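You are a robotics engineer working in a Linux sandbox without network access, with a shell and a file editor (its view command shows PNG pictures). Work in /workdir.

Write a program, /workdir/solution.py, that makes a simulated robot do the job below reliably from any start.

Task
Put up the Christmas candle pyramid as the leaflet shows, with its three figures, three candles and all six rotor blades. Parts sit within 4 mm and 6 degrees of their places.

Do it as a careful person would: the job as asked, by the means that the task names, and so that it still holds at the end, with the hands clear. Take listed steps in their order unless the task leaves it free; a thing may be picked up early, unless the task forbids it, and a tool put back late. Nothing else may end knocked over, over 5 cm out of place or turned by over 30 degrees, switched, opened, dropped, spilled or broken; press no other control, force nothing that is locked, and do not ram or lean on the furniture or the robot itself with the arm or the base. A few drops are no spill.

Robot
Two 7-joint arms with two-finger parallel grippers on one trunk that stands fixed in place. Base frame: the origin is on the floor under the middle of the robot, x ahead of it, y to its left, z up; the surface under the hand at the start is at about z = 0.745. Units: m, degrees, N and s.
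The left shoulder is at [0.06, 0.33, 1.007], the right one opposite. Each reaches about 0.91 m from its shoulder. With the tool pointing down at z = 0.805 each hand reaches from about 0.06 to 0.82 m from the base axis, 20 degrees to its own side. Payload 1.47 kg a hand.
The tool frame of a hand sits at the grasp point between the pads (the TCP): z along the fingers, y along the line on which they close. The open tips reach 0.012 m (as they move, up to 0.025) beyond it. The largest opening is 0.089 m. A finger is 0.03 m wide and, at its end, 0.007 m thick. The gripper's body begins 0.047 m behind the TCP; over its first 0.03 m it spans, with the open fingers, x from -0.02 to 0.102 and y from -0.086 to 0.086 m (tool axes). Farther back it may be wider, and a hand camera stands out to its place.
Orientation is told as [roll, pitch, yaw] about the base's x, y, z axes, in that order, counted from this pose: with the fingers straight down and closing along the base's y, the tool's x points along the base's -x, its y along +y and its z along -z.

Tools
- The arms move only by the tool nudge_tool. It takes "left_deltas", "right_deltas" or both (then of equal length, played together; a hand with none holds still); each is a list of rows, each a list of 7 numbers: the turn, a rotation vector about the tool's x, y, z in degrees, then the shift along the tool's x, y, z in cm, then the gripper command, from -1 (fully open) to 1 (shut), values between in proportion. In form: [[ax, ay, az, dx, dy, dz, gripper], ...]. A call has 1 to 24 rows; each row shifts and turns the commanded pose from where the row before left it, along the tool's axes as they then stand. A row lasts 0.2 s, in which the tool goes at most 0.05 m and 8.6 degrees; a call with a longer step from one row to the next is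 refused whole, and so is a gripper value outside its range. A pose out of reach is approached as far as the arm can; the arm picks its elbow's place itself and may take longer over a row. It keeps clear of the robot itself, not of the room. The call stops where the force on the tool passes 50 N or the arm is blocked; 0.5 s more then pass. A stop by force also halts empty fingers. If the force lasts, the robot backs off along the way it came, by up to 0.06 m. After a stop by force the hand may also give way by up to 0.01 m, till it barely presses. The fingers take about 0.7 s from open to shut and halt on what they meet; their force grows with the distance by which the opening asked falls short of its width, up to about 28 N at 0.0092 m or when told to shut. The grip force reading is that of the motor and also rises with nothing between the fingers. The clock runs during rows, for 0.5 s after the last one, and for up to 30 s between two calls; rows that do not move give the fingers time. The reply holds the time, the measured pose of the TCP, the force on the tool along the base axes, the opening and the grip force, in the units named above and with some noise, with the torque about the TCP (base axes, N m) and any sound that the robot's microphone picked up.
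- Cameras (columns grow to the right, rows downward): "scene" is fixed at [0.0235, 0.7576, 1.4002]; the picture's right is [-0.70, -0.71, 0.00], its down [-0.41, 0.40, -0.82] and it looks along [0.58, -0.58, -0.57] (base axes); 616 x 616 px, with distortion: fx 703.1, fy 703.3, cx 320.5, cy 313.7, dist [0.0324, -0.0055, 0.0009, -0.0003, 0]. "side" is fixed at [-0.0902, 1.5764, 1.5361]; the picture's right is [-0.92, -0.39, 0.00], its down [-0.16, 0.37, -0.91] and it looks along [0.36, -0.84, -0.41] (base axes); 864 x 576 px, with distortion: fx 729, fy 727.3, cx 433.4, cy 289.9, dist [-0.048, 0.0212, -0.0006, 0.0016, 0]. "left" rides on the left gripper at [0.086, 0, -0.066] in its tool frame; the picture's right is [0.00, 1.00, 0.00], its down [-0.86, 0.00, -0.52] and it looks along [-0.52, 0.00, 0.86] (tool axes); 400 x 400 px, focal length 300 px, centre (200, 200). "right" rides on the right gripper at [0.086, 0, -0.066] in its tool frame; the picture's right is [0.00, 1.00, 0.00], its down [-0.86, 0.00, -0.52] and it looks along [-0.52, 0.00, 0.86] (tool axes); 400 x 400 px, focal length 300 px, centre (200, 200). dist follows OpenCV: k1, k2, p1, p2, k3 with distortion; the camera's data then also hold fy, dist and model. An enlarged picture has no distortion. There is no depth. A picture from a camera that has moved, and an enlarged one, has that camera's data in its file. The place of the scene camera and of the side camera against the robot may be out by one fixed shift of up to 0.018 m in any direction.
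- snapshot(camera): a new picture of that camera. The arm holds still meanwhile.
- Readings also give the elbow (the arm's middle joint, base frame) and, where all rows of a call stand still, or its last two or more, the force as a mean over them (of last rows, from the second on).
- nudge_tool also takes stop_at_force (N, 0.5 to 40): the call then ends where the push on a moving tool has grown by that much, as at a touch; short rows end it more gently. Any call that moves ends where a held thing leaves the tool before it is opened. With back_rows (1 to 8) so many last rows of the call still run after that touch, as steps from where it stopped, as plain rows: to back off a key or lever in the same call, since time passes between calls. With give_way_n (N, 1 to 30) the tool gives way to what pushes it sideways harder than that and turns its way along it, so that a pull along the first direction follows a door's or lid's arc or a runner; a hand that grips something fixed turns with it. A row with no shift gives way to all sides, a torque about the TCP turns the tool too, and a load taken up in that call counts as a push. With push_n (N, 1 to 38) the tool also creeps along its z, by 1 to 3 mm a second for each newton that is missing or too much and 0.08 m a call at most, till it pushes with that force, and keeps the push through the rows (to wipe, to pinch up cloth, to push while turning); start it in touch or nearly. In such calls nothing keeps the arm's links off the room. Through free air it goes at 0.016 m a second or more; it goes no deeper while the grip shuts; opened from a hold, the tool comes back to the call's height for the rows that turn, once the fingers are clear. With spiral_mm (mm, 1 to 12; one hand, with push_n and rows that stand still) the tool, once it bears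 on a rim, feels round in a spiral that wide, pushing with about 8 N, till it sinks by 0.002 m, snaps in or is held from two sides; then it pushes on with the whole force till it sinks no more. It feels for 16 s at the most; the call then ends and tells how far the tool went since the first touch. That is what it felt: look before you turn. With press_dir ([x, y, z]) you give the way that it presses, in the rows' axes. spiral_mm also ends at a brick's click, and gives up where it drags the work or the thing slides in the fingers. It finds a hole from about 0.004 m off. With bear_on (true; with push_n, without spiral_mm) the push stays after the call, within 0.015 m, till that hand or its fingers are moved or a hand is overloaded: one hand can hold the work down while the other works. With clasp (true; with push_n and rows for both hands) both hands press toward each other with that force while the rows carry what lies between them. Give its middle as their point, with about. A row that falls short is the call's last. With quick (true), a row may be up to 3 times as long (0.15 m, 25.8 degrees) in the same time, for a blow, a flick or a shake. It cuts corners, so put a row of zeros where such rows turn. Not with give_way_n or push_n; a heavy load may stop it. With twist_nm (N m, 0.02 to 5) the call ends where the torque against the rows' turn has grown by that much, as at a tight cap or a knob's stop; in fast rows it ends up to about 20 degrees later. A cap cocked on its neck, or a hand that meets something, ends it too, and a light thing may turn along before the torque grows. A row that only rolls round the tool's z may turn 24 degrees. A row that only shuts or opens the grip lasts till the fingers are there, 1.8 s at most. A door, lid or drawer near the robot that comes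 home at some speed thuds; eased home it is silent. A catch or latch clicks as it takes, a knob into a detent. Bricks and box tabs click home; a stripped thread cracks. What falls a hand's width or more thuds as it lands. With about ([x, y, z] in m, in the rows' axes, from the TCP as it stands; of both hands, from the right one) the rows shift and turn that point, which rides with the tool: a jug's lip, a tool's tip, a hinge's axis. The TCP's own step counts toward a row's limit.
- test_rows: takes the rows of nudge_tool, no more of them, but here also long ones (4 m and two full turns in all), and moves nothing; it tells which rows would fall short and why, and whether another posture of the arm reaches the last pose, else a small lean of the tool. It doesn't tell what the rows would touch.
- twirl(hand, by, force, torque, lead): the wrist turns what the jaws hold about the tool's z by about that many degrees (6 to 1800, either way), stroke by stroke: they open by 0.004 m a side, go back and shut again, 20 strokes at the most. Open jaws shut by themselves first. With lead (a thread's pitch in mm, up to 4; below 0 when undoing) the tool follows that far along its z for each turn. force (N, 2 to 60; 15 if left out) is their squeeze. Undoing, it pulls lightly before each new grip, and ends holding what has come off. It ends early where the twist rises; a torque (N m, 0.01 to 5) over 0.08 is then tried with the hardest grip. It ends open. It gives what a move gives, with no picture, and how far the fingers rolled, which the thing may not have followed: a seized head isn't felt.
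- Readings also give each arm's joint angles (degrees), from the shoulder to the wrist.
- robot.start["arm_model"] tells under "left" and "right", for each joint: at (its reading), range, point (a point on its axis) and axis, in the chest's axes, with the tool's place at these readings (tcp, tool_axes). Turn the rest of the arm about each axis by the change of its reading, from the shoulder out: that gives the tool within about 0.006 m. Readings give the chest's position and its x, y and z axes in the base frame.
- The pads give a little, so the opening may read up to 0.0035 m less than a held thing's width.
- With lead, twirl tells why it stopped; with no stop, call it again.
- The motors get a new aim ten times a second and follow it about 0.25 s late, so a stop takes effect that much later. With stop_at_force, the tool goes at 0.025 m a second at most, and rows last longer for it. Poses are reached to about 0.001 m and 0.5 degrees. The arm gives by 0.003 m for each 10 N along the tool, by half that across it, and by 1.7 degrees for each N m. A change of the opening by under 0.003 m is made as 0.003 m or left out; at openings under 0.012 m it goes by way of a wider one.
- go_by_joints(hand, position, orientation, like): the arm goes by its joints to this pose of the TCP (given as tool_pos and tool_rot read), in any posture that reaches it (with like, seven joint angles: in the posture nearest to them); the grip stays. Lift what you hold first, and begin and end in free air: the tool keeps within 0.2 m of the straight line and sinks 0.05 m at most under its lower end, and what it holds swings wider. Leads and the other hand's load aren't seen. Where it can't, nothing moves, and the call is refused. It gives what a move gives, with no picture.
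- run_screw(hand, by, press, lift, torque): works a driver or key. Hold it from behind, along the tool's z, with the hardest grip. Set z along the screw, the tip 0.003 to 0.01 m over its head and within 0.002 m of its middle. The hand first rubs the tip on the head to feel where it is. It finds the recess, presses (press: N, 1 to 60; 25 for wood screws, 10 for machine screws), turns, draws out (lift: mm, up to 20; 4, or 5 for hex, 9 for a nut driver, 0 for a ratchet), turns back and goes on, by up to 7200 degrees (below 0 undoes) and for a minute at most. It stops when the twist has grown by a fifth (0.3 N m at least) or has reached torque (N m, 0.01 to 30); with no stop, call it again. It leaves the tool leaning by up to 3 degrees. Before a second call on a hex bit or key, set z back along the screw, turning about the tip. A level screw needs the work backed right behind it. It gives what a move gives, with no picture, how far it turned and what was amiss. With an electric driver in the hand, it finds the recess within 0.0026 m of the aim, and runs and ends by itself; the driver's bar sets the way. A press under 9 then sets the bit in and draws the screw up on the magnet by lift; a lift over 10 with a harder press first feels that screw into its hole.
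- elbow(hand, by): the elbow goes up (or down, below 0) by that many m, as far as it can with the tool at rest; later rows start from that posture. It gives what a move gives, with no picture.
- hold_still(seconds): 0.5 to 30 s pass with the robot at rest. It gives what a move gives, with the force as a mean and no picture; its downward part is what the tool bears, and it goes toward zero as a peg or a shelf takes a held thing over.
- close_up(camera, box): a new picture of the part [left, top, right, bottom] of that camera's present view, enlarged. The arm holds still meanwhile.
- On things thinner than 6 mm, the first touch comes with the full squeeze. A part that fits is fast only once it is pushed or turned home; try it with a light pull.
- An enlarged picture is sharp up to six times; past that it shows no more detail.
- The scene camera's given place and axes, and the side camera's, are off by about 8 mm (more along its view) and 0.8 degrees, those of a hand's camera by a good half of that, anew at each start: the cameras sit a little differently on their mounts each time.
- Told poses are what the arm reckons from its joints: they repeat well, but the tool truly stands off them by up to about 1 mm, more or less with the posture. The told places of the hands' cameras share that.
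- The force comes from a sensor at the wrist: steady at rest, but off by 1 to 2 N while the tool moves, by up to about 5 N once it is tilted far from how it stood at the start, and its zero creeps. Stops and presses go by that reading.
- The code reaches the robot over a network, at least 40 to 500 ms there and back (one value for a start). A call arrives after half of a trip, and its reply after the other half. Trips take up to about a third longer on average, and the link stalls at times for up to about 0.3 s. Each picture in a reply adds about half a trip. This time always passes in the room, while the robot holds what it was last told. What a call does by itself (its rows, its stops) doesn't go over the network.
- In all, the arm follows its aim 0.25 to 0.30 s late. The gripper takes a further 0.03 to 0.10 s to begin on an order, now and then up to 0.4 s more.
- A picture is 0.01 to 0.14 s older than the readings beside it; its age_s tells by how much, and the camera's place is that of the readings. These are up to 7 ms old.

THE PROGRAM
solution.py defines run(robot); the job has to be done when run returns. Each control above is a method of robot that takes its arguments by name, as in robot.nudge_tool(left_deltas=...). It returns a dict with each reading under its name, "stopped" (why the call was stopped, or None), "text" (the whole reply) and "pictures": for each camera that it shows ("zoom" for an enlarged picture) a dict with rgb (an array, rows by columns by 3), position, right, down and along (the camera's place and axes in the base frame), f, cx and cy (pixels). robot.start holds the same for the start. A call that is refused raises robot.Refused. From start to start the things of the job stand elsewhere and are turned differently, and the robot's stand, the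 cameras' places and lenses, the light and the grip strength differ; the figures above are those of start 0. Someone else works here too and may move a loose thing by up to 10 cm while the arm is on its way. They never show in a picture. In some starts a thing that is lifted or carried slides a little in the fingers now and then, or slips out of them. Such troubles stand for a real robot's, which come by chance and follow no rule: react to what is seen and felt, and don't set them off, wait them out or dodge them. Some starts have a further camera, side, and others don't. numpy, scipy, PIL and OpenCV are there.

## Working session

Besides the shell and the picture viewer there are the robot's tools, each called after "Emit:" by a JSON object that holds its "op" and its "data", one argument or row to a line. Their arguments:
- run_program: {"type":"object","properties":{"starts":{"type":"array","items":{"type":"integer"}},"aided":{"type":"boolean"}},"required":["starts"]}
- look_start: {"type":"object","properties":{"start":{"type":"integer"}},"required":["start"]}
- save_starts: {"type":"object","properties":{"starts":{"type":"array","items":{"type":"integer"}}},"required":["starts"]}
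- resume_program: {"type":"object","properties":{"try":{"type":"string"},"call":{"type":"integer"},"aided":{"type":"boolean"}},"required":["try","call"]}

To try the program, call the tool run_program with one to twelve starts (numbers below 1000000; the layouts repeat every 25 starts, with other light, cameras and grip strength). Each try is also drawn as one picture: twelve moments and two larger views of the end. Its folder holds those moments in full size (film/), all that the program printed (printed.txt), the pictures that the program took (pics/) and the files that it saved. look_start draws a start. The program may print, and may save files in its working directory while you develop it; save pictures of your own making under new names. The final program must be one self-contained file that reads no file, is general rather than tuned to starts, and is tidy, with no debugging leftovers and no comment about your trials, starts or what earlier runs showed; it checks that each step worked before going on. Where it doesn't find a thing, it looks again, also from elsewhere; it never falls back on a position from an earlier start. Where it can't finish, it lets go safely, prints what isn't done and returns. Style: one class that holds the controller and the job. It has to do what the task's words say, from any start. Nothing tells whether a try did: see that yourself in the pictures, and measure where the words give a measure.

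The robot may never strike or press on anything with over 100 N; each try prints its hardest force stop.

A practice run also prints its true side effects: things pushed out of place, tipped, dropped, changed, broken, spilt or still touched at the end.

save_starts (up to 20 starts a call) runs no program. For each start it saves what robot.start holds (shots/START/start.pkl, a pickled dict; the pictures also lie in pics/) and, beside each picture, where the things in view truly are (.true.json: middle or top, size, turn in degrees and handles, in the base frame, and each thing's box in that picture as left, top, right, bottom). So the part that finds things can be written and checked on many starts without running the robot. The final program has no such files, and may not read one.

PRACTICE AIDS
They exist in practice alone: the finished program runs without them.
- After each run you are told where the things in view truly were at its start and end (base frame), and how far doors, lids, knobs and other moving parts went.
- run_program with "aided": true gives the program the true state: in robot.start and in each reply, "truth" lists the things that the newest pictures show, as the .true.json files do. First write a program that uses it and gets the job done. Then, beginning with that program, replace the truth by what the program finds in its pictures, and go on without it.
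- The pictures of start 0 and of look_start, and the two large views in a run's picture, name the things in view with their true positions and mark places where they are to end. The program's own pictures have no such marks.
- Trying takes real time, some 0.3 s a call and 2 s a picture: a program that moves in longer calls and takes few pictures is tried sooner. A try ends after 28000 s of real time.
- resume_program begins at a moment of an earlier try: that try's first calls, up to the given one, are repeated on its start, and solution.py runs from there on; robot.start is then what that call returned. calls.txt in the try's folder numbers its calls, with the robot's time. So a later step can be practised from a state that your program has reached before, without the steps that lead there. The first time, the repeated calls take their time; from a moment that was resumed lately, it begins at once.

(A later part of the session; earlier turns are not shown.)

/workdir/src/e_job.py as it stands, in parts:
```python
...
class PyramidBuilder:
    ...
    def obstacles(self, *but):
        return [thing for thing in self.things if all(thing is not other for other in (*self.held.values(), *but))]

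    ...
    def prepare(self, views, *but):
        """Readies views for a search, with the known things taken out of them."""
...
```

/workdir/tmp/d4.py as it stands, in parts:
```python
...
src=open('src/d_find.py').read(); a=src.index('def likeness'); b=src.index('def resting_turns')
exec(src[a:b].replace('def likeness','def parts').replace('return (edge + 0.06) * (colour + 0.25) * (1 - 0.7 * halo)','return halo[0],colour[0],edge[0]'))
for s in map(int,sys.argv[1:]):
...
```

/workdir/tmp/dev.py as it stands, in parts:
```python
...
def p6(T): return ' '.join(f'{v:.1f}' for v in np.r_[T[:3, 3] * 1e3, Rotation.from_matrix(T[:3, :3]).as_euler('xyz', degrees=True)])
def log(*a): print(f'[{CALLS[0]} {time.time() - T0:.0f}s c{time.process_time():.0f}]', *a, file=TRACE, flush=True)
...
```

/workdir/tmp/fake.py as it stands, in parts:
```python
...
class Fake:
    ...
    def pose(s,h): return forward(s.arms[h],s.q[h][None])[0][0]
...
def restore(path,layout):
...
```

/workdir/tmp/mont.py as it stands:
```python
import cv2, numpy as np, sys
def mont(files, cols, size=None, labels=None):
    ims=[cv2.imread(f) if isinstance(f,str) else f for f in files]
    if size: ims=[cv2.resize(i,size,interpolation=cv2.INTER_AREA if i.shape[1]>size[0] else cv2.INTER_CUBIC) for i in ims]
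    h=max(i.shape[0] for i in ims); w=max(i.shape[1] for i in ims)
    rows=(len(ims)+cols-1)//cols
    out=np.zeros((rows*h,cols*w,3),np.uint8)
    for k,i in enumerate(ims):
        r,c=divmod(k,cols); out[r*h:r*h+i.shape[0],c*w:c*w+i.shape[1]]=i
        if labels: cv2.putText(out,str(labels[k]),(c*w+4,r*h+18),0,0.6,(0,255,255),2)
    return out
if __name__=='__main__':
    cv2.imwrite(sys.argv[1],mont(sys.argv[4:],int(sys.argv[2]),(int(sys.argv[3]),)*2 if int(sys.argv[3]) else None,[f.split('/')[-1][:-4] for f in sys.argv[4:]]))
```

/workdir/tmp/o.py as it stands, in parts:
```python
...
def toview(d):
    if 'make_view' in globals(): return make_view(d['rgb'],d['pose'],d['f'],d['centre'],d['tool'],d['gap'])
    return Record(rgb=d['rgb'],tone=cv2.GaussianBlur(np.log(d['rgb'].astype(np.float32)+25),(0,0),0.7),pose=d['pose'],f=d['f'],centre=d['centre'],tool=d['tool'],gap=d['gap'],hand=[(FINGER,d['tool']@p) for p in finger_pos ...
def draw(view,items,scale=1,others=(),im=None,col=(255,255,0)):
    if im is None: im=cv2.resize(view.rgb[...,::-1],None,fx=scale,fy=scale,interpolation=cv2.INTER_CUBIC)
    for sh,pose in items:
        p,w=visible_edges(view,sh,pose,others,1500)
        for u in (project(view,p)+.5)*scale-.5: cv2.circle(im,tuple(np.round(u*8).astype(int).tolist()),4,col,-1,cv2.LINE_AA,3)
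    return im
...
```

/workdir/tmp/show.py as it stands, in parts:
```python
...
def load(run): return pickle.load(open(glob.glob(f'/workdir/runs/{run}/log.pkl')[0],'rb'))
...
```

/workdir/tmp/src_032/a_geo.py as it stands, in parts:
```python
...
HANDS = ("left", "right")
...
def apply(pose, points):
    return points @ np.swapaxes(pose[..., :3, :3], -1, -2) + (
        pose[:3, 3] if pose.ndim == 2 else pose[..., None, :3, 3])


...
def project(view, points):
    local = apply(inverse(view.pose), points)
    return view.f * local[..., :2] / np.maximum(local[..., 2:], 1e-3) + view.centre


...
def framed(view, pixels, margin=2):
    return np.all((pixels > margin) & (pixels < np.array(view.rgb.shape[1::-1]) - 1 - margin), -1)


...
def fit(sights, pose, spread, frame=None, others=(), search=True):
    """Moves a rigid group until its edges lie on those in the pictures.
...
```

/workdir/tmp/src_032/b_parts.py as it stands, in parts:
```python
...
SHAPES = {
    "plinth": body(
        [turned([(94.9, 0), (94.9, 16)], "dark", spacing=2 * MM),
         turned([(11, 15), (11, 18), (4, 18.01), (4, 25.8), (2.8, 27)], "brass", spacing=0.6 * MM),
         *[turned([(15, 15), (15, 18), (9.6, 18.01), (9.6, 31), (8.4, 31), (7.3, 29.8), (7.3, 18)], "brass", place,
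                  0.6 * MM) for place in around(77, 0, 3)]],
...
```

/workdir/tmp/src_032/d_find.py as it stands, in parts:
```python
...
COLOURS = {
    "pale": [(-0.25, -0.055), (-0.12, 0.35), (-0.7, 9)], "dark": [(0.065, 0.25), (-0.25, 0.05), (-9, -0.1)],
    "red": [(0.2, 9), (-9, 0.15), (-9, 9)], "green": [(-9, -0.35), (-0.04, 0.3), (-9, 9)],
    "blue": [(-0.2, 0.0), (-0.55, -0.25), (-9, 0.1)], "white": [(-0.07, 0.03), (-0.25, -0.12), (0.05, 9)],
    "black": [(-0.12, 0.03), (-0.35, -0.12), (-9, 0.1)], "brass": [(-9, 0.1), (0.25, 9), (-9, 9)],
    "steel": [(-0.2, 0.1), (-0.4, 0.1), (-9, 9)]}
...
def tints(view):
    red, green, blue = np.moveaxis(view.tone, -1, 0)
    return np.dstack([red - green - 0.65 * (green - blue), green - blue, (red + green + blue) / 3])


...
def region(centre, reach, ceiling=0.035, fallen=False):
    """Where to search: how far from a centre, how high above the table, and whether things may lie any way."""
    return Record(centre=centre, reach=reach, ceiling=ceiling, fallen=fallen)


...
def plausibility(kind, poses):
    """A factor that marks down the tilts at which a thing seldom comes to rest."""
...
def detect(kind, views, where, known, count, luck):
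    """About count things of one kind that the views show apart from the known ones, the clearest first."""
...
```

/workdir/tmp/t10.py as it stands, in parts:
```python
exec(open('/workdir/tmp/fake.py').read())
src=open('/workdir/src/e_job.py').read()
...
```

```bash
cd /workdir && sed -n 281,335p runs/033_start80/trace.txt | cut -c1-220; sed -n 270,300p runs/033_start80/calls.txt | cut -c1-260
```

```text
[495 991s c207] SEARCH ['fir'] 0
[551 1073s c221]   racks []
[551 1075s c223]   detect fir [96, 110] [(0.08, 473, -334, 769, 112), (0.07, 916, -482, 748, 59)]
[551 1077s c225]   detect fir [96, 110] [(0.08, 473, -334, 769, 111), (0.05, 813, -515, 745, 6)]
[551 1080s c228]   detect fir [96, 110] [(0.08, 473, -334, 769, 111), (0.06, 785, -499, 748, 8)]
[567 1108s c230]   appraise [('fir', 0.07, 472, -334, 770, 111)]
[567 1110s c231]   detect fir [111, 112] [(0.08, 472, -334, 770, 111), (0.02, 468, -345, 744, 59)]
[583 1133s c234]   appraise [('fir', 0.01, 783, -499, 747, 7)]
[583 1134s c235]   detect fir [113, 114] [(0.03, 783, -519, 750, 68), (0.03, 779, -499, 745, 1)]
[595 1151s c237]   appraise [('fir', 0.01, 805, -502, 776, 5)]
[595 1153s c238]   detect fir [115, 116] [(0.03, 780, -518, 751, 63), (0.02, 815, -545, 748, 60)]
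[607 1168s c239]   fit#144 frame tray p [117, 118, 119] sup 0.77 by [ 0.2 -0.   0. ] [ 0.   0.  -0.1] -> 623.7 324.9 745.6 -0.0 0.2 -4.1
[607 1169s c239]   fit#145 blade tray p [117, 118, 119] sup 0.83 by [-0.2  0.2  0. ] [-0.   0.1 -0. ] -> 599.0 -225.0 745.4 0.3 0.3 -0.2
[607 1169s c240]   fit#146 blade tray p [117, 118, 119] sup 0.84 by [-0.1  0.1 -0. ] [-0.   0.1 -0. ] -> 598.9 -224.9 745.8 0.2 0.4 -0.2
[607 1173s c243]   racks []
[607 1177s c245]   detect fir [117, 119] []
[607 1179s c248]   detect fir [117, 119] [(0.01, 540, 28, 780, 74)]
[607 1181s c250]   detect fir [117, 119] [(0.01, 555, 14, 776, 4)]
[607 1186s c254]   detect fir [117, 119] [(0.01, 591, -16, 818, 105), (0.01, 540, 31, 784, 81)]
[607 1190s c259]   detect fir [117, 119] [(0.01, 561, 3, 772, 9)]
[607 1195s c263]   detect fir [117, 119] [(0.01, 545, 24, 772, 69)]
[607 1195s c263] SEARCH ['fir'] 0
[663 1285s c279]   racks []
[663 1287s c281]   detect fir [120, 134] [(0.08, 814, -541, 753, 62), (0.04, 797, -500, 780, 4)]
[663 1290s c283]   detect fir [120, 134] [(0.09, 813, -539, 758, 64), (0.05, 799, -503, 766, 112)]
[663 1292s c286]   detect fir [120, 134] [(0.07, 811, -538, 755, 61), (0.05, 801, -546, 762, 72)]
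[675 1312s c288]   appraise [('fir', 0.02, 811, -537, 751, 59)]
[675 1313s c290]   detect fir [135, 136] [(0.03, 860, -540, 751, 61), (0.03, 830, -538, 746, 67)]
[690 1333s c292]   appraise [('fir', 0.02, 802, -546, 765, 72)]
[690 1337s c294]   detect fir [137, 138] [(0.03, 829, -529, 747, 61), (0.03, 819, -546, 747, 67)]
[705 1359s c297]   appraise [('fir', 0.01, 800, -502, 769, 110)]
[705 1360s c298]   detect fir [139, 140] [(0.03, 797, -549, 757, 79), (0.02, 831, -506, 746, 59)]
[717 1378s c299]   fit#147 frame tray p [141, 142, 143] sup 0.75 by [ 0.2  0.1 -0.2] [ 0.  0. -0.] -> 624.0 325.1 745.4 0.0 0.2 -4.1
[717 1378s c299]   fit#148 blade tray p [141, 142, 143] sup 0.85 by [-0.1 -0.2 -0.1] [-0.   0.1  0. ] -> 598.9 -225.2 745.7 0.2 0.5 -0.2
[717 1379s c299]   fit#149 blade tray p [141, 142, 143] sup 0.85 by [-0.1  0.1 -0. ] [-0.   0.1  0. ] -> 598.8 -225.1 746.1 0.2 0.6 -0.2
[717 1382s c303]   racks []
[717 1384s c305]   detect fir [141, 143] [(0.01, 542, 32, 782, 76), (0.01, 555, 9, 777, 11)]
[717 1387s c307]   detect fir [141, 143] [(0.01, 595, 41, 796, 116)]
[717 1390s c310]   detect fir [141, 143] [(0.01, 560, 8, 774, 9)]
[717 1395s c314]   detect fir [141, 143] [(0.01, 588, 28, 793, 99)]
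[717 1399s c319]   detect fir [141, 143] [(0.01, 544, 35, 777, 79), (0.0, 601, 16, 792, 99)]
[717 1404s c323]   detect fir [141, 143] [(0.01, 570, 23, 773, 58), (0.01, 592, -14, 820, 112)]
[717 1404s c323] SEARCH ['fir'] 0
[773 1500s c338]   racks []
[773 1503s c341]   detect fir [144, 158] [(0.09, 473, -335, 766, 109), (0.04, 920, -483, 745, 62)]
[773 1505s c343]   detect fir [144, 158] [(0.09, 473, -334, 767, 110), (0.06, 786, -501, 741, 2)]
[773 1508s c346]   detect fir [144, 158] [(0.09, 473, -334, 767, 111), (0.06, 784, -498, 758, 3)]
[787 1536s c348]   appraise [('fir', 0.08, 473, -334, 770, 112)]
[787 1537s c350]   detect fir [159, 160] [(0.09, 473, -335, 770, 111), (0.03, 467, -342, 746, 64)]
[787 1537s c350]   ENTER [('fir', 0.09, 473, -335, 770, 111)] 
[787 1538s c350] TAKE fir 472.7 -334.6 770.2 -172.4 68.5 10.4 left cost 4.8 w24 s4 az2 lean66 
[796 1552s c351]   fit#150 fir p [161] sup 0.76 by [-0.5  0.1 -1.1] [-0.3 -1.2  0.5] -> 471.9 -334.2 769.7 -173.7 67.4 9.7
[798 1554s c351]   fit#151 fir p [161, 162] sup 0.67 by [-0.1  0.2 -2. ] [ 0.2  1.2 -0.4] -> 472.1 -334.2 767.1 -172.7 68.6 10.2
[798 1554s c352]   fit#152 fir p [161, 162] sup 0.66 by [-0.5  0.  -0. ] [ 0.2 -0.3  0.1] -> 471.5 -334.2 768.2 -172.2 68.2 10.7
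[805 1564s c352]   dF [ 0.   0.1 -0.1]
270 469.7 s go_by_joints
271 471.3 s go_by_joints
272 472.9 s go_by_joints
273 475.3 s go_by_joints
274 477.4 s go_by_joints
275 477.5 s snapshot
276 478.6 s close_up
277 479.7 s nudge_tool
278 482.6 s go_by_joints
279 485.1 s go_by_joints
280 486.9 s go_by_joints
281 487.1 s close_up
282 489.7 s go_by_joints
283 491.5 s go_by_joints
284 493.2 s go_by_joints
285 497.2 s go_by_joints
286 498.9 s go_by_joints
287 499.9 s nudge_tool
288 500.8 s nudge_tool
289 501.6 s nudge_tool
290 502.8 s nudge_tool
291 503.8 s nudge_tool
292 504.8 s nudge_tool
293 506.1 s nudge_tool
294 507.5 s nudge_tool
295 509.8 s nudge_tool
296 511.3 s nudge_tool
297 513.0 s nudge_tool
298 515.6 s nudge_tool
299 515.7 s snapshot
300 516.9 s close_up
```

```bash
cd /workdir && ls runs/033_start80/film; grep -n "p \[63\]\|p \[60" runs/033_start80/trace.txt | cut -c1-200 | head; python3 tmp/show.py 033_start80 4 1 p60 p61 p62 p63 p64 p65 p23 p24
```

```text
00_0s.png
01_44s.png
02_114s.png
03_219s.png
04_349s.png
05_538s.png
06_880s.png
07_1095s.png
08_1350s.png
09_1660s.png
10_2044s.png
11_2510s.png
92:[275 588s c153]   fit#17 turntable p [60] sup 0.58 by [0.9 1.6 1.3] [ 0.1 -0.   0.9] -> 570.5 39.7 763.6 -0.0 -0.1 76.8
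93:[275 588s c153]   fit#18 turntable p [60] sup 0.56 by [0.9 1.6 1.2] [ 0.1 -0.  -0.5] -> 570.5 39.7 763.6 -0.1 -0.0 95.4
94:[275 588s c153]   fit#19 turntable p [60] sup 0.57 by [0.9 1.6 1.2] [ 0.1 -0.  -0.3] -> 570.5 39.7 763.6 -0.1 -0.0 115.6
95:[275 588s c153]   fit#20 turntable p [60] sup 0.80 by [0.9 1.7 1.2] [ 0.1 -0.  -0.1] -> 570.5 39.8 763.6 -0.1 -0.0 135.8
96:[275 588s c153]   fit#21 turntable p [60] sup 0.58 by [0.9 1.6 1.2] [ 0.1 -0.   1. ] -> 570.5 39.7 763.6 -0.1 0.0 156.9
97:[275 588s c153]   fit#22 turntable p [60] sup 0.58 by [0.9 1.7 1.2] [ 0.  -0.  -1.3] -> 570.5 39.7 763.6 -0.1 0.0 174.6
98:[275 588s c153]   fit#23 turntable p [60] sup 0.59 by [0.9 1.7 1.2] [ 0.1 -0.   0.9] -> 570.5 39.7 763.6 -0.1 0.1 -163.2
118:[299 634s c158]   fit#36 turntable p [63] sup 0.63 by [-0.2  1.6  0.1] [ 0.1 -0.   0.5] -> 571.4 39.8 763.7 -0.1 -0.1 76.3
119:[299 634s c158]   fit#37 turntable p [63] sup 0.63 by [-0.  1. -0.] [ 0.  -0.   0.5] -> 571.4 39.8 763.6 -0.1 -0.1 96.3
120:[299 634s c159]   fit#38 turntable p [63] sup 0.55 by [0.3 0.4 0.1] [ 0.  -0.  -2.1] -> 571.4 39.8 763.6 -0.1 -0.0 113.7
```

View /workdir/tmp/a.png

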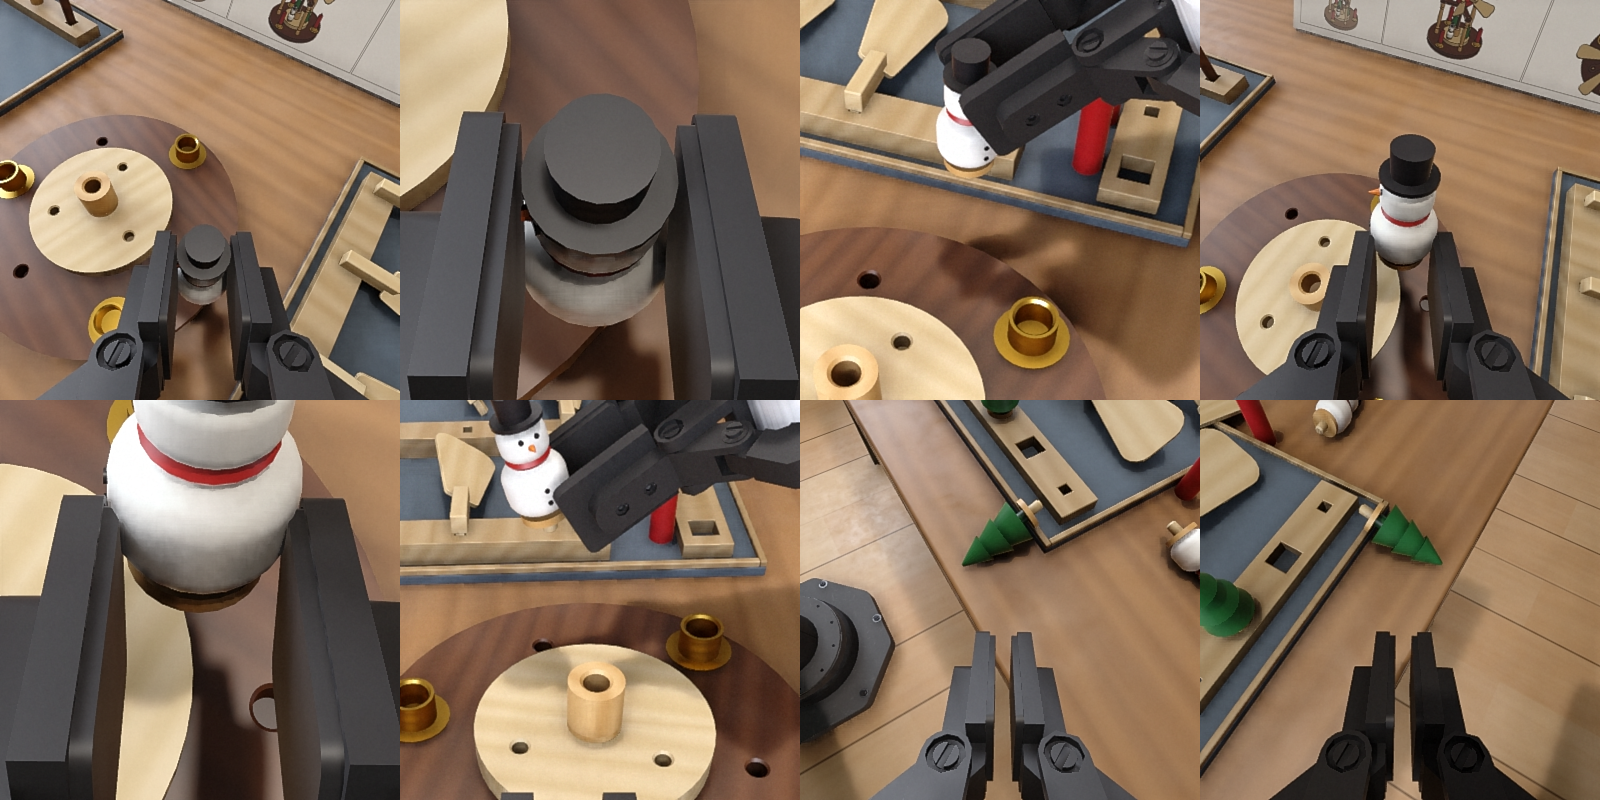

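```bash
cd /workdir && sed -n 1,307p src/d_find.py
```

```text
# ---------------------------------------------------------------- finding things

# Ranges of (redness, yellowness, brightness) against the table's wood, in logarithmic units.
COLOURS = {
    "pale": [(-0.25, -0.055), (-0.12, 0.35), (-0.7, 9)], "dark": [(0.065, 0.25), (-0.25, 0.05), (-9, -0.1)],
    "red": [(0.2, 9), (-9, 0.15), (-9, 9)], "green": [(-9, -0.35), (-0.04, 0.3), (-9, 9)],
    "blue": [(-0.2, 0.0), (-0.55, -0.25), (-9, 0.1)], "white": [(-0.07, 0.03), (-0.25, -0.12), (0.05, 9)],
    "black": [(-0.12, 0.03), (-0.35, -0.12), (-9, 0.1)], "brass": [(-9, 0.1), (0.25, 9), (-9, 9)],
    "steel": [(-0.2, 0.1), (-0.4, 0.1), (-9, 9)]}
SIGHT_LINES = np.array([polar(np.sqrt(1 - z * z), 137.508 * i) + z * UP
                        for i, z in enumerate(np.linspace(-0.99, 0.99, 120))])
PROBES = 128
FIXTURES = ("plinth", "frame tray", "blade tray", "leaflet")
KIT = dict.fromkeys(FIXTURES, 1) | {"turntable": 1, "hub": 1, "yoke": 1, "blade": 6, "candle": 3, "fir": 2,
                                    "snowman": 1, "pillar": 3, "shaft": 1}
RODS = ("candle", "pillar", "shaft")
FIGURES = ("snowman", "fir")
# The merit from which a find counts as sure; small and pale things show less of themselves.
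SURE = dict.fromkeys(KIT, 0.14) | {"yoke": 0.12, "candle": 0.09, "fir": 0.1, "snowman": 0.09, "pillar": 0.06,
                                   "shaft": 0.125}
# The share of its edges that pictures must confirm for a thing to be there.
SEEN = 0.42
# The trays' racks: what they can hold, and where.
RACKS = [("frame tray", ("pillar", "shaft"), [shift(0.1003, y, 0.007) for y in np.linspace(-0.09, 0.09, 4)]),
         ("blade tray", ("candle", *FIGURES), [shift(-0.104, y, 0.0065) for y in np.linspace(-0.1035, 0.1035, 6)]),
         ("blade tray", ("blade",), [shift(x, y, 0.0207) @ turn("z", -90) @ turn("y", 3) @ turn("x", -3)
                                     for x, y in product((-0.034, 0.032, 0.098), (-0.014, 0.108))])]
# Turns after which a thing looks much the same, but is the other way round.
TWINS = {kind: shift(0, 0, 2 * height * MM) @ turn("x", 180)
         for kind, height in (("blade", 5.2), ("candle", 27), ("shaft", 56))}


def make_view(rgb, pose, f, centre, tool, gap):
    """A picture with its camera, and the fingers and their load that hide part of it."""
    tone = cv2.GaussianBlur(np.log(rgb.astype(np.float32) + 25), (0, 0), 0.7)
    return Record(rgb=rgb, tone=tone, pose=pose, f=f, centre=centre, tool=tool, gap=gap, load=[],
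                  hand=[(FINGER, tool @ side) for side in finger_poses(gap)])


def tints(view):
    red, green, blue = np.moveaxis(view.tone, -1, 0)
    return np.dstack([red - green - 0.65 * (green - blue), green - blue, (red + green + blue) / 3])


def table_tint(views):
    """The colour of the table's wood as a camera renders it."""
    values = np.vstack([tints(view)[::3, ::3].reshape(-1, 3) for view in views])
    return np.median(values[(np.abs(values[:, 0] - 0.07) < 0.1) & (np.abs(values[:, 1] - 0.27) < 0.17)], 0)


def blank(mask, view, points):
    """Clears the part of a mask that the points enclose."""
    points = points[apply(inverse(view.pose), points)[:, 2] > 0.01]
    if len(points):
        cv2.fillConvexPoly(mask, cv2.convexHull(project(view, points).astype(np.int32)), 0)


def study(view, wood):
    """Gives a view its maps: colours, edges by direction (coarse to fine), and what the hand leaves free."""
    tint = tints(view) - wood
    colours = [np.exp(-0.5 * np.sum(((tint - np.clip(tint, *np.transpose(ranges))) / [0.025, 0.05, 0.15]) ** 2, -1))
               for ranges in COLOURS.values()]
    right, down = (cv2.Sobel(view.tone, cv2.CV_32F, *order) / 4 for order in ((1, 0), (0, 1)))
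    slopes = [norm(right * np.sin(angle) - down * np.cos(angle)) for angle in np.arange(8) * np.pi / 8]
    peak = cv2.dilate(np.max(slopes, 0), np.ones((3, 3), np.uint8)) + 1e-6
    edges = []
    for across, lengthwise in zip(slopes, np.roll(slopes, 4, 0)):
        strength = np.maximum(across - 1.5 * lengthwise, 0) ** 2
        edges.append((strength / (strength + 0.06 ** 2) * (across / peak) ** 3).astype(np.float32))
    levels = []
    for width in (4, 2, 1):
        wide = [cv2.GaussianBlur(cv2.dilate(e, np.ones((2 * width - 1,) * 2, np.uint8)), (0, 0), 0.6 * width)
                for e in edges]
        levels.append([e - 0.6 * cv2.GaussianBlur(e, (0, 0), 3 + 3 * width) for e in wide])
    free = np.ones(view.rgb.shape[:2], np.uint8)
    knuckles = hand_balls(view.gap)[len(HAND_BALLS):].reshape(2, -1, 4)
    for (_, pose), balls in zip(view.hand, knuckles[::-1]):
        rims = (balls[:, None, :3] + 1.4 * balls[:, None, 3:] * SIGHT_LINES).reshape(-1, 3)
        for points in (apply(pose, FINGER_POINTS), apply(view.tool, rims)):
            blank(free, view, points)
    for shape, pose in view.load:
        blank(free, view, apply(pose, shape.skin))
    free = cv2.erode(free, np.ones((7, 7), np.uint8), borderValue=0)
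    view.maps = Record(colours=np.float16(colours), edges=np.float16(levels), free=free)


def explain(view, thing):
    """Takes the edges and the face of a known thing out of the search for others."""
    if thing.kind == "leaflet":
        blank(view.maps.free, view, apply(thing.pose, thing.shape.edges[:, 0]))
    points, ways = visible_edges(view, thing.shape, thing.pose, (), 3000)
    pixels = project(view, points)
    bins = heading(project(view, points + MM * ways) - pixels) / 22.5
    height, width = view.maps.free.shape
    for direction in range(8):
        x, y = np.round(pixels[np.abs((bins - direction + 4) % 8 - 4) < 1.4]).astype(int).T
        away = np.ones((height, width), np.uint8)
        away[y, x] = 0
        away = cv2.distanceTransform(away, cv2.DIST_L2, 3) - (3 if "tray" in thing.kind else 0)
        for level, reach in zip(view.maps.edges, (5, 3.5, 2.5)):
            level[direction][away < reach] = 0
    for colour in set(thing.shape.colours):
        pixels = project(view, apply(thing.pose, thing.shape.skin[thing.shape.colours == colour]))
        x, y = np.round(pixels[framed(view, pixels)]).astype(int).T
        face = np.zeros((height, width), np.uint8)
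        face[y, x] = 1
        chances = view.maps.colours[list(COLOURS).index(colour)]
        np.minimum(chances, 1 - 0.65 * cv2.dilate(face, np.ones((7, 7), np.uint8)), chances, casting="unsafe")


def main_colour(shape):
    names, counts = np.unique(shape.colours, return_counts=True)
    return names[np.argmax(counts)]


def probes(shape, lines):
    """Test points for each sight line: just outside the outline, on the faces, and on the edges (in pairs)."""
    if not hasattr(shape, "probes"):
        shape.probes = np.full((len(SIGHT_LINES), 4, PROBES, 3), np.nan, np.float32)
        shape.labels = np.full((len(SIGHT_LINES), 2, PROBES), list(COLOURS).index(main_colour(shape)))
    luck, alone = np.random.default_rng(0), [(shape, np.eye(4))]
    for line in np.unique(lines[np.isnan(shape.probes[lines, 0, 0, 0])]):
        way = SIGHT_LINES[line]
        eye, edges = shape.middle + 2 * way, shape.edges
        weight = norm(np.cross(edges[:, 1], way)) * ((edges[:, 2] @ way) * (edges[:, 3] @ way) <= 0)
        edges = edges[luck.choice(len(edges), 3 * PROBES, p=weight / weight.sum())]
        halo = edges[:, 0] + unit(np.cross(edges[:, 1], way)) * luck.choice([-5 * MM, 5 * MM], (len(edges), 1))
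        halo = halo[~hidden(halo - 2 * shape.radius * unit(eye - halo), eye, alone)]
        edges = edges[~hidden(edges[:, 0], eye, alone)]
        faces = luck.choice(len(shape.skin), 6 * PROBES)
        faces = faces[luck.random(len(faces)) < shape.distance(shape.skin[faces] + 1.5 * MM * way) / (1.5 * MM) + 0.02]
        faces = np.resize(faces[~hidden(shape.skin[faces], eye, alone)], PROBES)
        shape.probes[line] = [np.resize(points, (PROBES, 3))
                              for points in (halo, shape.skin[faces], edges[:, 0], edges[:, 0] + MM * edges[:, 1])]
        shape.labels[line, 1] = [list(COLOURS).index(colour) for colour in shape.colours[faces]]
    return shape.probes, shape.labels


def likeness(shape, poses, views, level):
    """How well the views show the shape at each of the poses, by its outline and its colours."""
    count = PROBES >> (2 - level)
    sums, seen = np.zeros((2, len(poses), 3))
    middles = apply(poses, shape.middle[None])[:, 0]
    for view in views:
        sights, (height, width) = view.pose[:3, 3] - middles, view.maps.free.shape
        shown = np.flatnonzero(framed(view, project(view, middles), -view.f * shape.radius / norm(sights)[:, None]))
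        for batch in np.array_split(shown, len(shown) // 3000 + 1):
            lines = np.argmax(np.sum(poses[batch, :3, :3] * sights[batch, :, None], 1) @ SIGHT_LINES.T, 1)
            points, labels = probes(shape, lines)
            points = apply(np.float32(inverse(view.pose) @ poses[batch]),
                           points[lines, :, :count].reshape(-1, 4 * count, 3))
            scale = float(view.f) / np.maximum(points[..., 2], MM)
            x, y = (np.reshape(points[..., i] * scale + float(view.centre[i]), (-1, 4, count)) for i in (0, 1))
            way = (np.arctan2(y[:, 3] - y[:, 2], x[:, 3] - x[:, 2]) * (8 / np.pi) + 8.5).astype(np.int32) & 7
            spot = (np.clip(y[:, :3] + 0.5, 0, height - 1).astype(np.int32) * width
                    + np.clip(x[:, :3] + 0.5, 0, width - 1).astype(np.int32))
            free = view.maps.free.take(spot)
            values = np.hstack([view.maps.colours.take(labels[lines, :, :count] * (height * width) + spot[:, :2]),
                                view.maps.edges[level].take(way[:, None] * (height * width) + spot[:, 2:])])
            sums[batch] += np.mean(np.float32(values) * free, 2)
            seen[batch] += np.mean(free, 2)
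    halo, colour, edge = (sums / (seen + [0.01, 0.25, 0.25])).T
    return (edge + 0.06) * (colour + 0.25) * (1 - 0.7 * halo)


def region(centre, reach, ceiling=0.035, fallen=False):
    """Where to search: how far from a centre, how high above the table, and whether things may lie any way."""
    return Record(centre=centre, reach=reach, ceiling=ceiling, fallen=fallen)


def resting_turns(kind, count, fallen, luck):
    """Random ways in which a thing of that kind may stand or lie."""
    roll, pitch, lies = np.zeros(count), np.zeros(count), luck.random(count) < 0.6
    if kind == "blade":
        roll[lies] = luck.choice([-32, -32, -32, 148, 58, -122], lies.sum()) + luck.normal(0, 12, lies.sum())
        pitch[lies] = luck.uniform(-8, 14, lies.sum())
    elif kind in FIGURES:
        pitch[lies] = luck.uniform(60, 115, lies.sum())
    elif kind in RODS:
        pitch[lies] = luck.normal(90, 6, lies.sum())
    elif kind not in FIXTURES:
        pitch[lies] = (135 if kind == "hub" else 25) * luck.random(lies.sum()) ** 3
    poses = np.tile(np.eye(4), (count, 1, 1))
    angles = np.c_[roll, pitch, luck.uniform(0, 360, count)]
    poses[:, :3, :3] = Rotation.from_euler("xyz", angles, degrees=True).as_matrix()
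    if fallen and kind not in FIXTURES:
        poses[::2, :3, :3] = Rotation.from_quat(luck.normal(size=(len(poses[::2]), 4))).as_matrix()
    return poses


def plausibility(kind, poses):
    """A factor that marks down the tilts at which a thing seldom comes to rest."""
    tilt = angle_between(poses[..., :3, 2], UP)
    if kind == "blade":
        return np.where(tilt < 100, 1.0, 0.8)
    lying = (kind in FIGURES + RODS) & (tilt > 58) & (tilt < 120)
    return np.where((tilt < 9) | lying, 1.0, 0.65)


def lowest(shape, poses):
    """How far above the table the shape's lowest point is at each pose."""
    if not hasattr(shape, "hull"):
        shape.hull = shape.skin[np.unique(np.argmax(shape.skin @ np.vstack([SIGHT_LINES, -UP]).T, 0))]
    return (poses[..., 2, :3] @ shape.hull.T).min(-1) + poses[..., 2, 3] - TABLE


def first_poses(kind, views, count, where, luck):
    """Resting poses that put a point of the thing on a pixel of its colour, near an edge."""
    shape, poses = SHAPES[kind], resting_turns(kind, count, where.fallen, luck)
    colour = main_colour(shape)
    weights = []
    for view in views:
        chance = np.float32(view.maps.colours[list(COLOURS).index(colour)]) ** 3
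        # A patch far larger than the thing gets no more guesses than a patch of its size.
        size = int(4 * shape.radius * view.f / (view.pose[2, 3] - TABLE))
        weights.append(chance * view.maps.free * np.clip(np.float32(view.maps.edges[0]).max(0), 0.01, 0.3)
                       / (0.05 + cv2.blur(chance, (size, size))))
    weights = np.array(weights, float) + 1e-9
    index, y, x = np.unravel_index(luck.choice(weights.size, count, p=weights.ravel() / weights.sum()), weights.shape)
    heights = where.ceiling * luck.random(count) ** (1.5 if where.fallen else 3)
    poses[:, 2, 3] = (kind not in FIXTURES) * heights - lowest(shape, poses)
    points = apply(poses, luck.choice(shape.skin[shape.colours == colour], (count, 1)))[:, 0]
    for i, view in enumerate(views):
        mine, eye = index == i, view.pose[:3, 3]
        rays = np.c_[(np.c_[x[mine], y[mine]] - view.centre) / view.f, np.ones(mine.sum())] @ view.pose[:3, :3].T
        poses[mine, :3, 3] += eye + rays * (points[mine, 2:] - eye[2]) / np.minimum(rays[:, 2:], -0.05) - points[mine]
    return poses


def candidates(kind, views, where, luck):
    """The likeliest poses of things of one kind in a region, bred from random guesses."""
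    shape = SHAPES[kind]
    poses = first_poses(kind, views, 120000 if where.fallen else 30000, where, luck)
    tilts = 0.0 if kind in FIXTURES else 1.0
    for scatter, level, kept, brood in ((8, 0, 400, 16), (5, 0, 200, 24), (3.5, 0, 120, 30), (2.5, 1, 80, 40),
                                        (1.8, 1, 50, 50), (1.2, 1, 40, 60), (0.8, 2, 30, 60), (0, 2, 30, 0)):
        middles = apply(poses, shape.middle[None])[:, 0]
        lift = lowest(shape, poses)
        ahead = (norm(middles[:, :2]) > 0.36) & (middles[:, :2] @ unit(where.centre[:2]) > 0.22)
        near = np.flatnonzero(ahead & (norm((middles - where.centre)[:, :2]) < where.reach)
                              & (lift > -4 * MM) & (lift < where.ceiling))
        poses, middles = poses[near], middles[near]
        scores = likeness(shape, poses, views, level) * plausibility(kind, poses)
        order = np.argsort(-scores)[:40 * kept]
        niches = np.c_[middles[order, :2] / (8 * MM + 0.1 * shape.radius), 1.6 * poses[order, :3, 2]]
        if kind == "blade" or kind in FIXTURES:
            niches = np.c_[niches, 1.6 * poses[order, :2, 0]]
        best = order[np.sort(np.unique(np.round(niches), axis=0, return_index=True)[1])[:kept]]
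        if not brood or not len(best):
            return poses[best]
        parents, pivots = np.repeat(poses[best], brood, 0), np.repeat(middles[best], brood, 0)
        steps = luck.normal(0, scatter * MM, (len(parents), 6)) * luck.uniform(0.3, 1.2, (len(parents), 1))
        steps *= [1, 1, 0.2 + 0.6 * tilts, tilts, tilts, 1]
        turns = Rotation.from_rotvec(steps[:, 3:] * 1.5 / shape.radius).as_matrix()
        parents[:, :3, :3] = turns @ parents[:, :3, :3]
        parents[:, :3, 3] = (turns @ (parents[:, :3, 3] - pivots)[..., None])[..., 0] + pivots + steps[:, :3]
        poses = np.vstack([poses[best], parents])


def overlap(shape, pose, things):
    """The share of a shape's surface that lies on or inside other things."""
    points = apply(pose, shape.skin[::len(shape.skin) // 300 + 1])
    return np.mean(clearance(dots(points)[:, None], things, 0.01, table=False) < 1.0 * MM)


def appraise(kind, pose, views, known):
    """The thing that the views show near a guessed pose, with the merit of the find."""
    shape, tilts = SHAPES[kind], 0.2 if kind in FIXTURES else 4
    sights = [(view, shape, np.eye(4)) for view in views
              if framed(view, project(view, apply(pose, shape.middle)), -view.f * shape.radius / 0.4)]
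    pose, support = fit(sights, pose, (2, 2, 3, tilts, tilts, 3),
                        others=[(thing.shape, thing.pose) for thing in known if thing.kind not in FIXTURES])
    merit = support * likeness(shape, pose[None], views, 2)[0] * plausibility(kind, pose)
    return Record(kind=kind, shape=shape, pose=pose, merit=merit, parent=None, seat=None, slack=SLACK,
                  failures=0, moves=0, spins=0, presses=0)


def detect(kind, views, where, known, count, luck):
    """About count things of one kind that the views show apart from the known ones, the clearest first."""
    shape, found, tried = SHAPES[kind], [], []
    for pose in candidates(kind, views, where, luck):
        if len(tried) < 3 + 2 * count and overlap(shape, pose, known + tried) < 0.45:
            tried.append(appraise(kind, pose, views, known))
    tried.sort(key=lambda thing: -thing.merit)
    if kind in TWINS:
        tried += [appraise(kind, thing.pose @ TWINS[kind], views, known) for thing in tried[:count + 1]]
    for thing in sorted(tried, key=lambda thing: -thing.merit):
        borne = clearance(dots(apply(thing.pose, shape.skin)), known) < 12 * MM or lowest(shape, thing.pose) < 0.035
        if borne and overlap(shape, thing.pose, known + found) < 0.45 and lowest(shape, thing.pose) > -5 * MM:
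            found.append(thing)
    return found


def in_racks(wanted, views, known):
    """Things of the wanted kinds that the views show in the racks of the known trays, the clearest first."""
    found = []
    for (holder, kinds, places), tray_seen in product(RACKS, known):
        if tray_seen.kind != holder:
            continue
        for kind, place in product([kind for kind in kinds if kind in wanted], places):
            thing = appraise(kind, tray_seen.pose @ place, views, known)
            off = inverse(tray_seen.pose @ place) @ thing.pose
            if thing.merit > 0.6 * SURE[kind] and norm(off[:3, 3]) < 6 * MM and angle_between(off[:3, 2], UP) < 8:
                found.append(thing)
    return sorted(found, key=lambda thing: -thing.merit)
```

```bash
cd /workdir && grep -H "REFUSED" runs/02[5-9]_*/trace.txt runs/03*/trace.txt | sed -e 's/trace.txt//; s/REFUSED go_by_joints//' | cut -c1-330; cat > tmp/t11.py <<'EOF'
exec(open('/workdir/tmp/o.py').read())
import re
rows=[]
for run in sorted(glob.glob('runs/02[6-9]_*')+glob.glob('runs/03*')):
    if not os.path.exists(run+'/log.pkl'): continue
    D=pickle.load(open(run+'/log.pkl','rb')); pics=D['pics']
    if len(pics)<30: continue
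    cks=sorted(glob.glob(run+'/ck*.pkl'),key=lambda s:int(re.findall(r'ck(\d+)',s)[0]))
    wood=pickle.load(open(cks[-1],'rb'))['wood']
    res={}
    for f in D['fits']:
        if f['sights'][0][1]!='fir' or len(f['sights'])>2: continue
        for n,_,o in f['sights']:
            d=pics[n]
            if d['hand'] not in wood or d['load'] or n in res: continue
            d['rgb']=cv2.imdecode(d['jpg'],1); v=toview(d); v.pose=f['poses'][n]
            sh=SHAPES['fir']; pts=apply(f['pose'],sh.skin[sh.colours=='green'][::7]*[.6,.6,1]); px=project(v,pts); px=px[framed(v,px)].round().astype(int)
            if len(px)<30: continue
            t=(tints(v)-wood[d['hand']])[px[:,1],px[:,0]]
            t=t[t[:,0]<-0.2]
            if len(t)>30: res[n]=(d['hand'],np.percentile(t[:,:2],[15,85],axis=0).T.ravel())
    for h in HANDS:
        a=[r for hh,r in res.values() if hh==h]
        if a: print(run[5:],h,len(a),np.median(a,0).round(2),'wood',wood[h].round(2))
EOF
OMP_NUM_THREADS=1 python3 tmp/t11.py
```

```text
runs/026_start32/:[895 2480s c325]     it found no way there; nothing moved {'position': [0.652, -0.044, 1.1], 'orientation': [-12.511, 59.651, 130.408], 'like': [36.993, 13.918, -0.489, 107.067, 37.9, -1.795, -44.354]}
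runs/027_start66/:[542 1281s c173]     it found no way there; nothing moved {'position': [0.727, -0.169, 0.993], 'orientation': [40.978, 42.126, -140.288], 'like': [31.701, 20.177, -18.485, 104.899, -75.519, 18.743, 59.906]}
runs/032_start98/:[267 564s c157]     it found no way there; nothing moved {'position': [0.337, -0.31, 0.916], 'orientation': [0.031, 77.003, 158.219], 'like': [86.136, 36.588, -7.171, 98.579, -100.937, 55.803, 135.848]}
runs/033_start80/:[286 614s c158]     it found no way there; nothing moved {'position': [0.464, 0.05, 0.856], 'orientation': [-3.561, 37.129, -152.933], 'like': [47.221, 15.026, -11.629, 128.121, -83.099, -0.55, 92.016]}
runs/033_start80/:[290 619s c158]     it found no way there; nothing moved {'position': [0.534, 0.073, 0.925], 'orientation': [0.945, 60.113, -160.311], 'like': [61.31, 16.335, -20.056, 117.911, -118.588, 19.625, 136.59]}
runs/033_start80/:[294 624s c158]     it found no way there; nothing moved {'position': [0.534, 0.073, 0.835], 'orientation': [0.991, 60.082, -160.298], 'like': [61.926, 27.927, -18.851, 116.171, -132.687, 24.778, 156.581]}
026_start28 left 6 [-0.94 -0.71  0.2   0.34] wood [0.05 0.19 5.13]
026_start28 right 4 [-0.86 -0.44 -0.01  0.23] wood [0.02 0.2  4.93]
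026_start32 left 1 [-1.05 -0.31 -0.13  0.23] wood [0.05 0.2  5.04]
026_start32 right 6 [-1.   -0.7   0.13  0.29] wood [0.06 0.23 5.13]
026_start41 left 4 [-0.84 -0.51  0.16  0.28] wood [0.05 0.21 5.15]
026_start41 right 3 [-1.01 -0.78  0.13  0.23] wood [0.04 0.23 5.  ]
026_start86 left 10 [-0.93 -0.42 -0.02  0.25] wood [0.04 0.21 5.08]
026_start86 right 1 [-0.66 -0.47 -0.01  0.16] wood [0.06 0.26 4.88]
027_start29 left 3 [-0.97 -0.39 -0.11  0.24] wood [0.05 0.23 5.08]
027_start29 right 5 [-0.92 -0.71  0.1   0.24] wood [0.05 0.25 4.99]
027_start51 right 6 [-0.98 -0.62  0.13  0.23] wood [0.07 0.22 4.96]
027_start57 left 1 [-0.94 -0.38 -0.1   0.18] wood [0.08 0.2  5.09]
027_start57 right 8 [-0.92 -0.5   0.12  0.21] wood [0.04 0.21 4.94]
027_start66 left 3 [-0.82 -0.66  0.14  0.29] wood [0.05 0.2  4.95]
027_start66 right 5 [-0.69 -0.52  0.13  0.2 ] wood [0.03 0.21 5.01]
028_start55 left 5 [-0.94 -0.51 -0.    0.24] wood [0.06 0.2  5.11]
028_start55 right 9 [-0.84 -0.49  0.    0.21] wood [0.08 0.25 4.93]
028_start56 left 8 [-0.92 -0.65  0.16  0.28] wood [0.06 0.21 5.17]
028_start56 right 1 [-0.87 -0.45  0.01  0.21] wood [0.08 0.25 4.93]
028_start58 right 6 [-0.92 -0.6   0.12  0.22] wood [0.08 0.23 5.04]
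028_start59 left 8 [-0.93 -0.53  0.13  0.3 ] wood [0.06 0.2  5.17]
028_start59 right 2 [-0.85 -0.56 -0.01  0.18] wood [0.05 0.21 5.03]
030_start60 right 8 [-0.91 -0.56  0.09  0.23] wood [0.04 0.23 4.94]
030_start62 left 1 [-0.98 -0.39 -0.09  0.23] wood [0.04 0.2  5.15]
030_start62 right 6 [-0.98 -0.66  0.13  0.24] wood [0.04 0.25 5.05]
030_start63 left 5 [-0.82 -0.38 -0.01  0.2 ] wood [0.05 0.19 5.13]
030_start63 right 4 [-0.95 -0.62  0.12  0.27] wood [0.06 0.24 4.96]
030_start83 left 1 [-0.79 -0.41 -0.1   0.08] wood [0.04 0.21 5.12]
030_start83 right 8 [-0.91 -0.56  0.1   0.2 ] wood [0.03 0.23 4.99]
031_start65 left 3 [-0.91 -0.67  0.18  0.3 ] wood [0.04 0.22 5.32]
031_start65 right 5 [-0.91 -0.73  0.11  0.26] wood [0.03 0.27 5.05]
031_start67 left 3 [-0.95 -0.68  0.2   0.31] wood [0.05 0.18 5.13]
031_start67 right 4 [-0.82 -0.52  0.13  0.2 ] wood [0.04 0.22 4.85]
031_start68 left 8 [-0.88 -0.6   0.16  0.28] wood [0.06 0.21 5.01]
031_start89 left 8 [-0.94 -0.43 -0.05  0.28] wood [0.05 0.2  5.16]
031_start89 right 2 [-0.72 -0.4   0.02  0.16] wood [0.04 0.26 5.02]
032_start69 left 2 [-0.99 -0.37 -0.09  0.23] wood [0.06 0.23 5.08]
032_start69 right 8 [-0.91 -0.59  0.15  0.27] wood [0.07 0.26 5.03]
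032_start72 left 6 [-0.98 -0.52  0.02  0.22] wood [0.05 0.2  5.04]
032_start72 right 7 [-0.87 -0.39 -0.12  0.21] wood [0.04 0.27 5.02]
032_start92 left 4 [-0.9  -0.61  0.14  0.25] wood [0.04 0.2  5.1 ]
032_start92 right 3 [-0.96 -0.48  0.12  0.23] wood [0.05 0.24 5.01]
032_start98 left 1 [-0.72 -0.42  0.08  0.23] wood [0.06 0.19 5.1 ]
032_start98 right 12 [-0.89 -0.39 -0.02  0.22] wood [0.05 0.23 4.99]
033_start74 left 5 [-0.97 -0.55  0.17  0.29] wood [0.06 0.22 5.04]
033_start74 right 3 [-0.98 -0.69  0.11  0.25] wood [0.03 0.25 4.91]
033_start78 left 6 [-0.93 -0.64  0.2   0.31] wood [0.03 0.2  5.1 ]
033_start78 right 2 [-0.68 -0.46  0.05  0.17] wood [0.04 0.23 4.95]
033_start79 left 3 [-0.92 -0.6   0.08  0.24] wood [0.09 0.21 5.07]
033_start79 right 5 [-0.92 -0.56  0.13  0.22] wood [0.04 0.23 5.01]
033_start80 left 6 [-0.99 -0.74  0.18  0.31] wood [0.06 0.22 5.1 ]
033_start80 right 2 [-0.83 -0.61  0.13  0.23] wood [0.05 0.26 4.97]
```

```bash
cd /workdir && cat > tmp/t12.py <<'EOF'
exec(open('/workdir/tmp/fake.py').read())
import inspect
run='runs/033_start80'
r,b=restore(run+'/ck129.pkl',80)
D=pickle.load(open(run+'/log.pkl','rb')); pics=D['pics']
def V(n):
    d=pics[n]; d['rgb']=cv2.imdecode(d['jpg'],1); v=toview(d); v.side=d['hand']; return v
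src=open('src/d_find.py').read(); i=src.index('def likeness'); j=src.index('def region')
exec(src[i:j].replace('def likeness','def parts').replace('return (edge + 0.06) * (colour + 0.25) * (1 - 0.7 * halo)','return halo,colour,edge'))
ims=[]
for ns in ((23,24),(111,112),(159,160)):
    views=b.prepare([V(n) for n in ns])
    t=detect('fir',views,region(np.array([0.45,-0.335,0.76]),0.04,0.045),b.obstacles(),1,b.luck)[0]
    sup=fit([(v,t.shape,np.eye(4)) for v in views],t.pose,(2,2,3,4,4,3))[1]
    print(ns,p6(t.pose).round(),round(t.merit,3),round(sup,2),np.round(parts(t.shape,t.pose[None],views,2),2).ravel(),plausibility('fir',t.pose))
    for v in views:
        u=project(v,apply(t.pose,t.shape.middle)).astype(int)*4
        im=draw(v,[(t.shape,t.pose)],4)[u[1]-200:u[1]+200,u[0]-200:u[0]+200]
        g=cv2.resize((np.float32(v.maps.colours[list(COLOURS).index('green')])*255).astype(np.uint8),None,fx=4,fy=4)[u[1]-200:u[1]+200,u[0]-200:u[0]+200]
        e=cv2.resize(np.clip(np.float32(v.maps.edges[2]).max(0)*255,0,255).astype(np.uint8),None,fx=4,fy=4)[u[1]-200:u[1]+200,u[0]-200:u[0]+200]
        ims.append(np.vstack([im,np.dstack([e,g//2,e])]))
cv2.imwrite('tmp/a.png',np.hstack(ims[:4]))
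EOF
OMP_NUM_THREADS=1 python3 tmp/t12.py; grep -h "ENTER \[('fir" runs/02[6-9]*/trace.txt runs/03*/trace.txt | sed 's/.*fir., //' | awk -F, '{print $1, $5}' | tr -d ')]' | sort -n | awk '{printf "%s/%s  ",$1,$2}'
```

```text
(23, 24) [ 473. -335.  771. -176.   68.    6.] 0.085 0.52 [0.05 0.7  0.13] 1.0
(111, 112) [ 472. -334.  770.  178.   68.    0.] 0.077 0.52 [0.05 0.69 0.11] 1.0
(159, 160) [ 473. -334.  771. -171.   68.   12.] 0.082 0.53 [0.06 0.68 0.12] 1.0
0.08/0  0.09/111  0.09/93  0.1/0  0.1/1  0.1/112  0.1/65  0.11/0  0.11/1  0.11/1  0.11/1  0.11/1  0.11/92  0.12/1  0.12/1  0.12/1  0.12/2  0.12/2  0.12/67  0.13/1  0.13/1  0.13/1  0.13/1  0.13/1  0.13/93  0.13/96  0.13/97  0.14/0  0.14/0  0.14/0  0.14/1  0.14/2  0.14/94  0.14/95  0.14/97  0.15/0  0.15/1  0.15/1  0.15/1  0.15/112  0.15/4  0.15/94  0.15/95  0.15/95  0.15/96  0.16/0  0.16/1  0.16/1  0.16/1  0.16/84  0.16/88  0.16/94  0.16/96  0.18/0  0.18/1  0.2/0  0.23/1  
```

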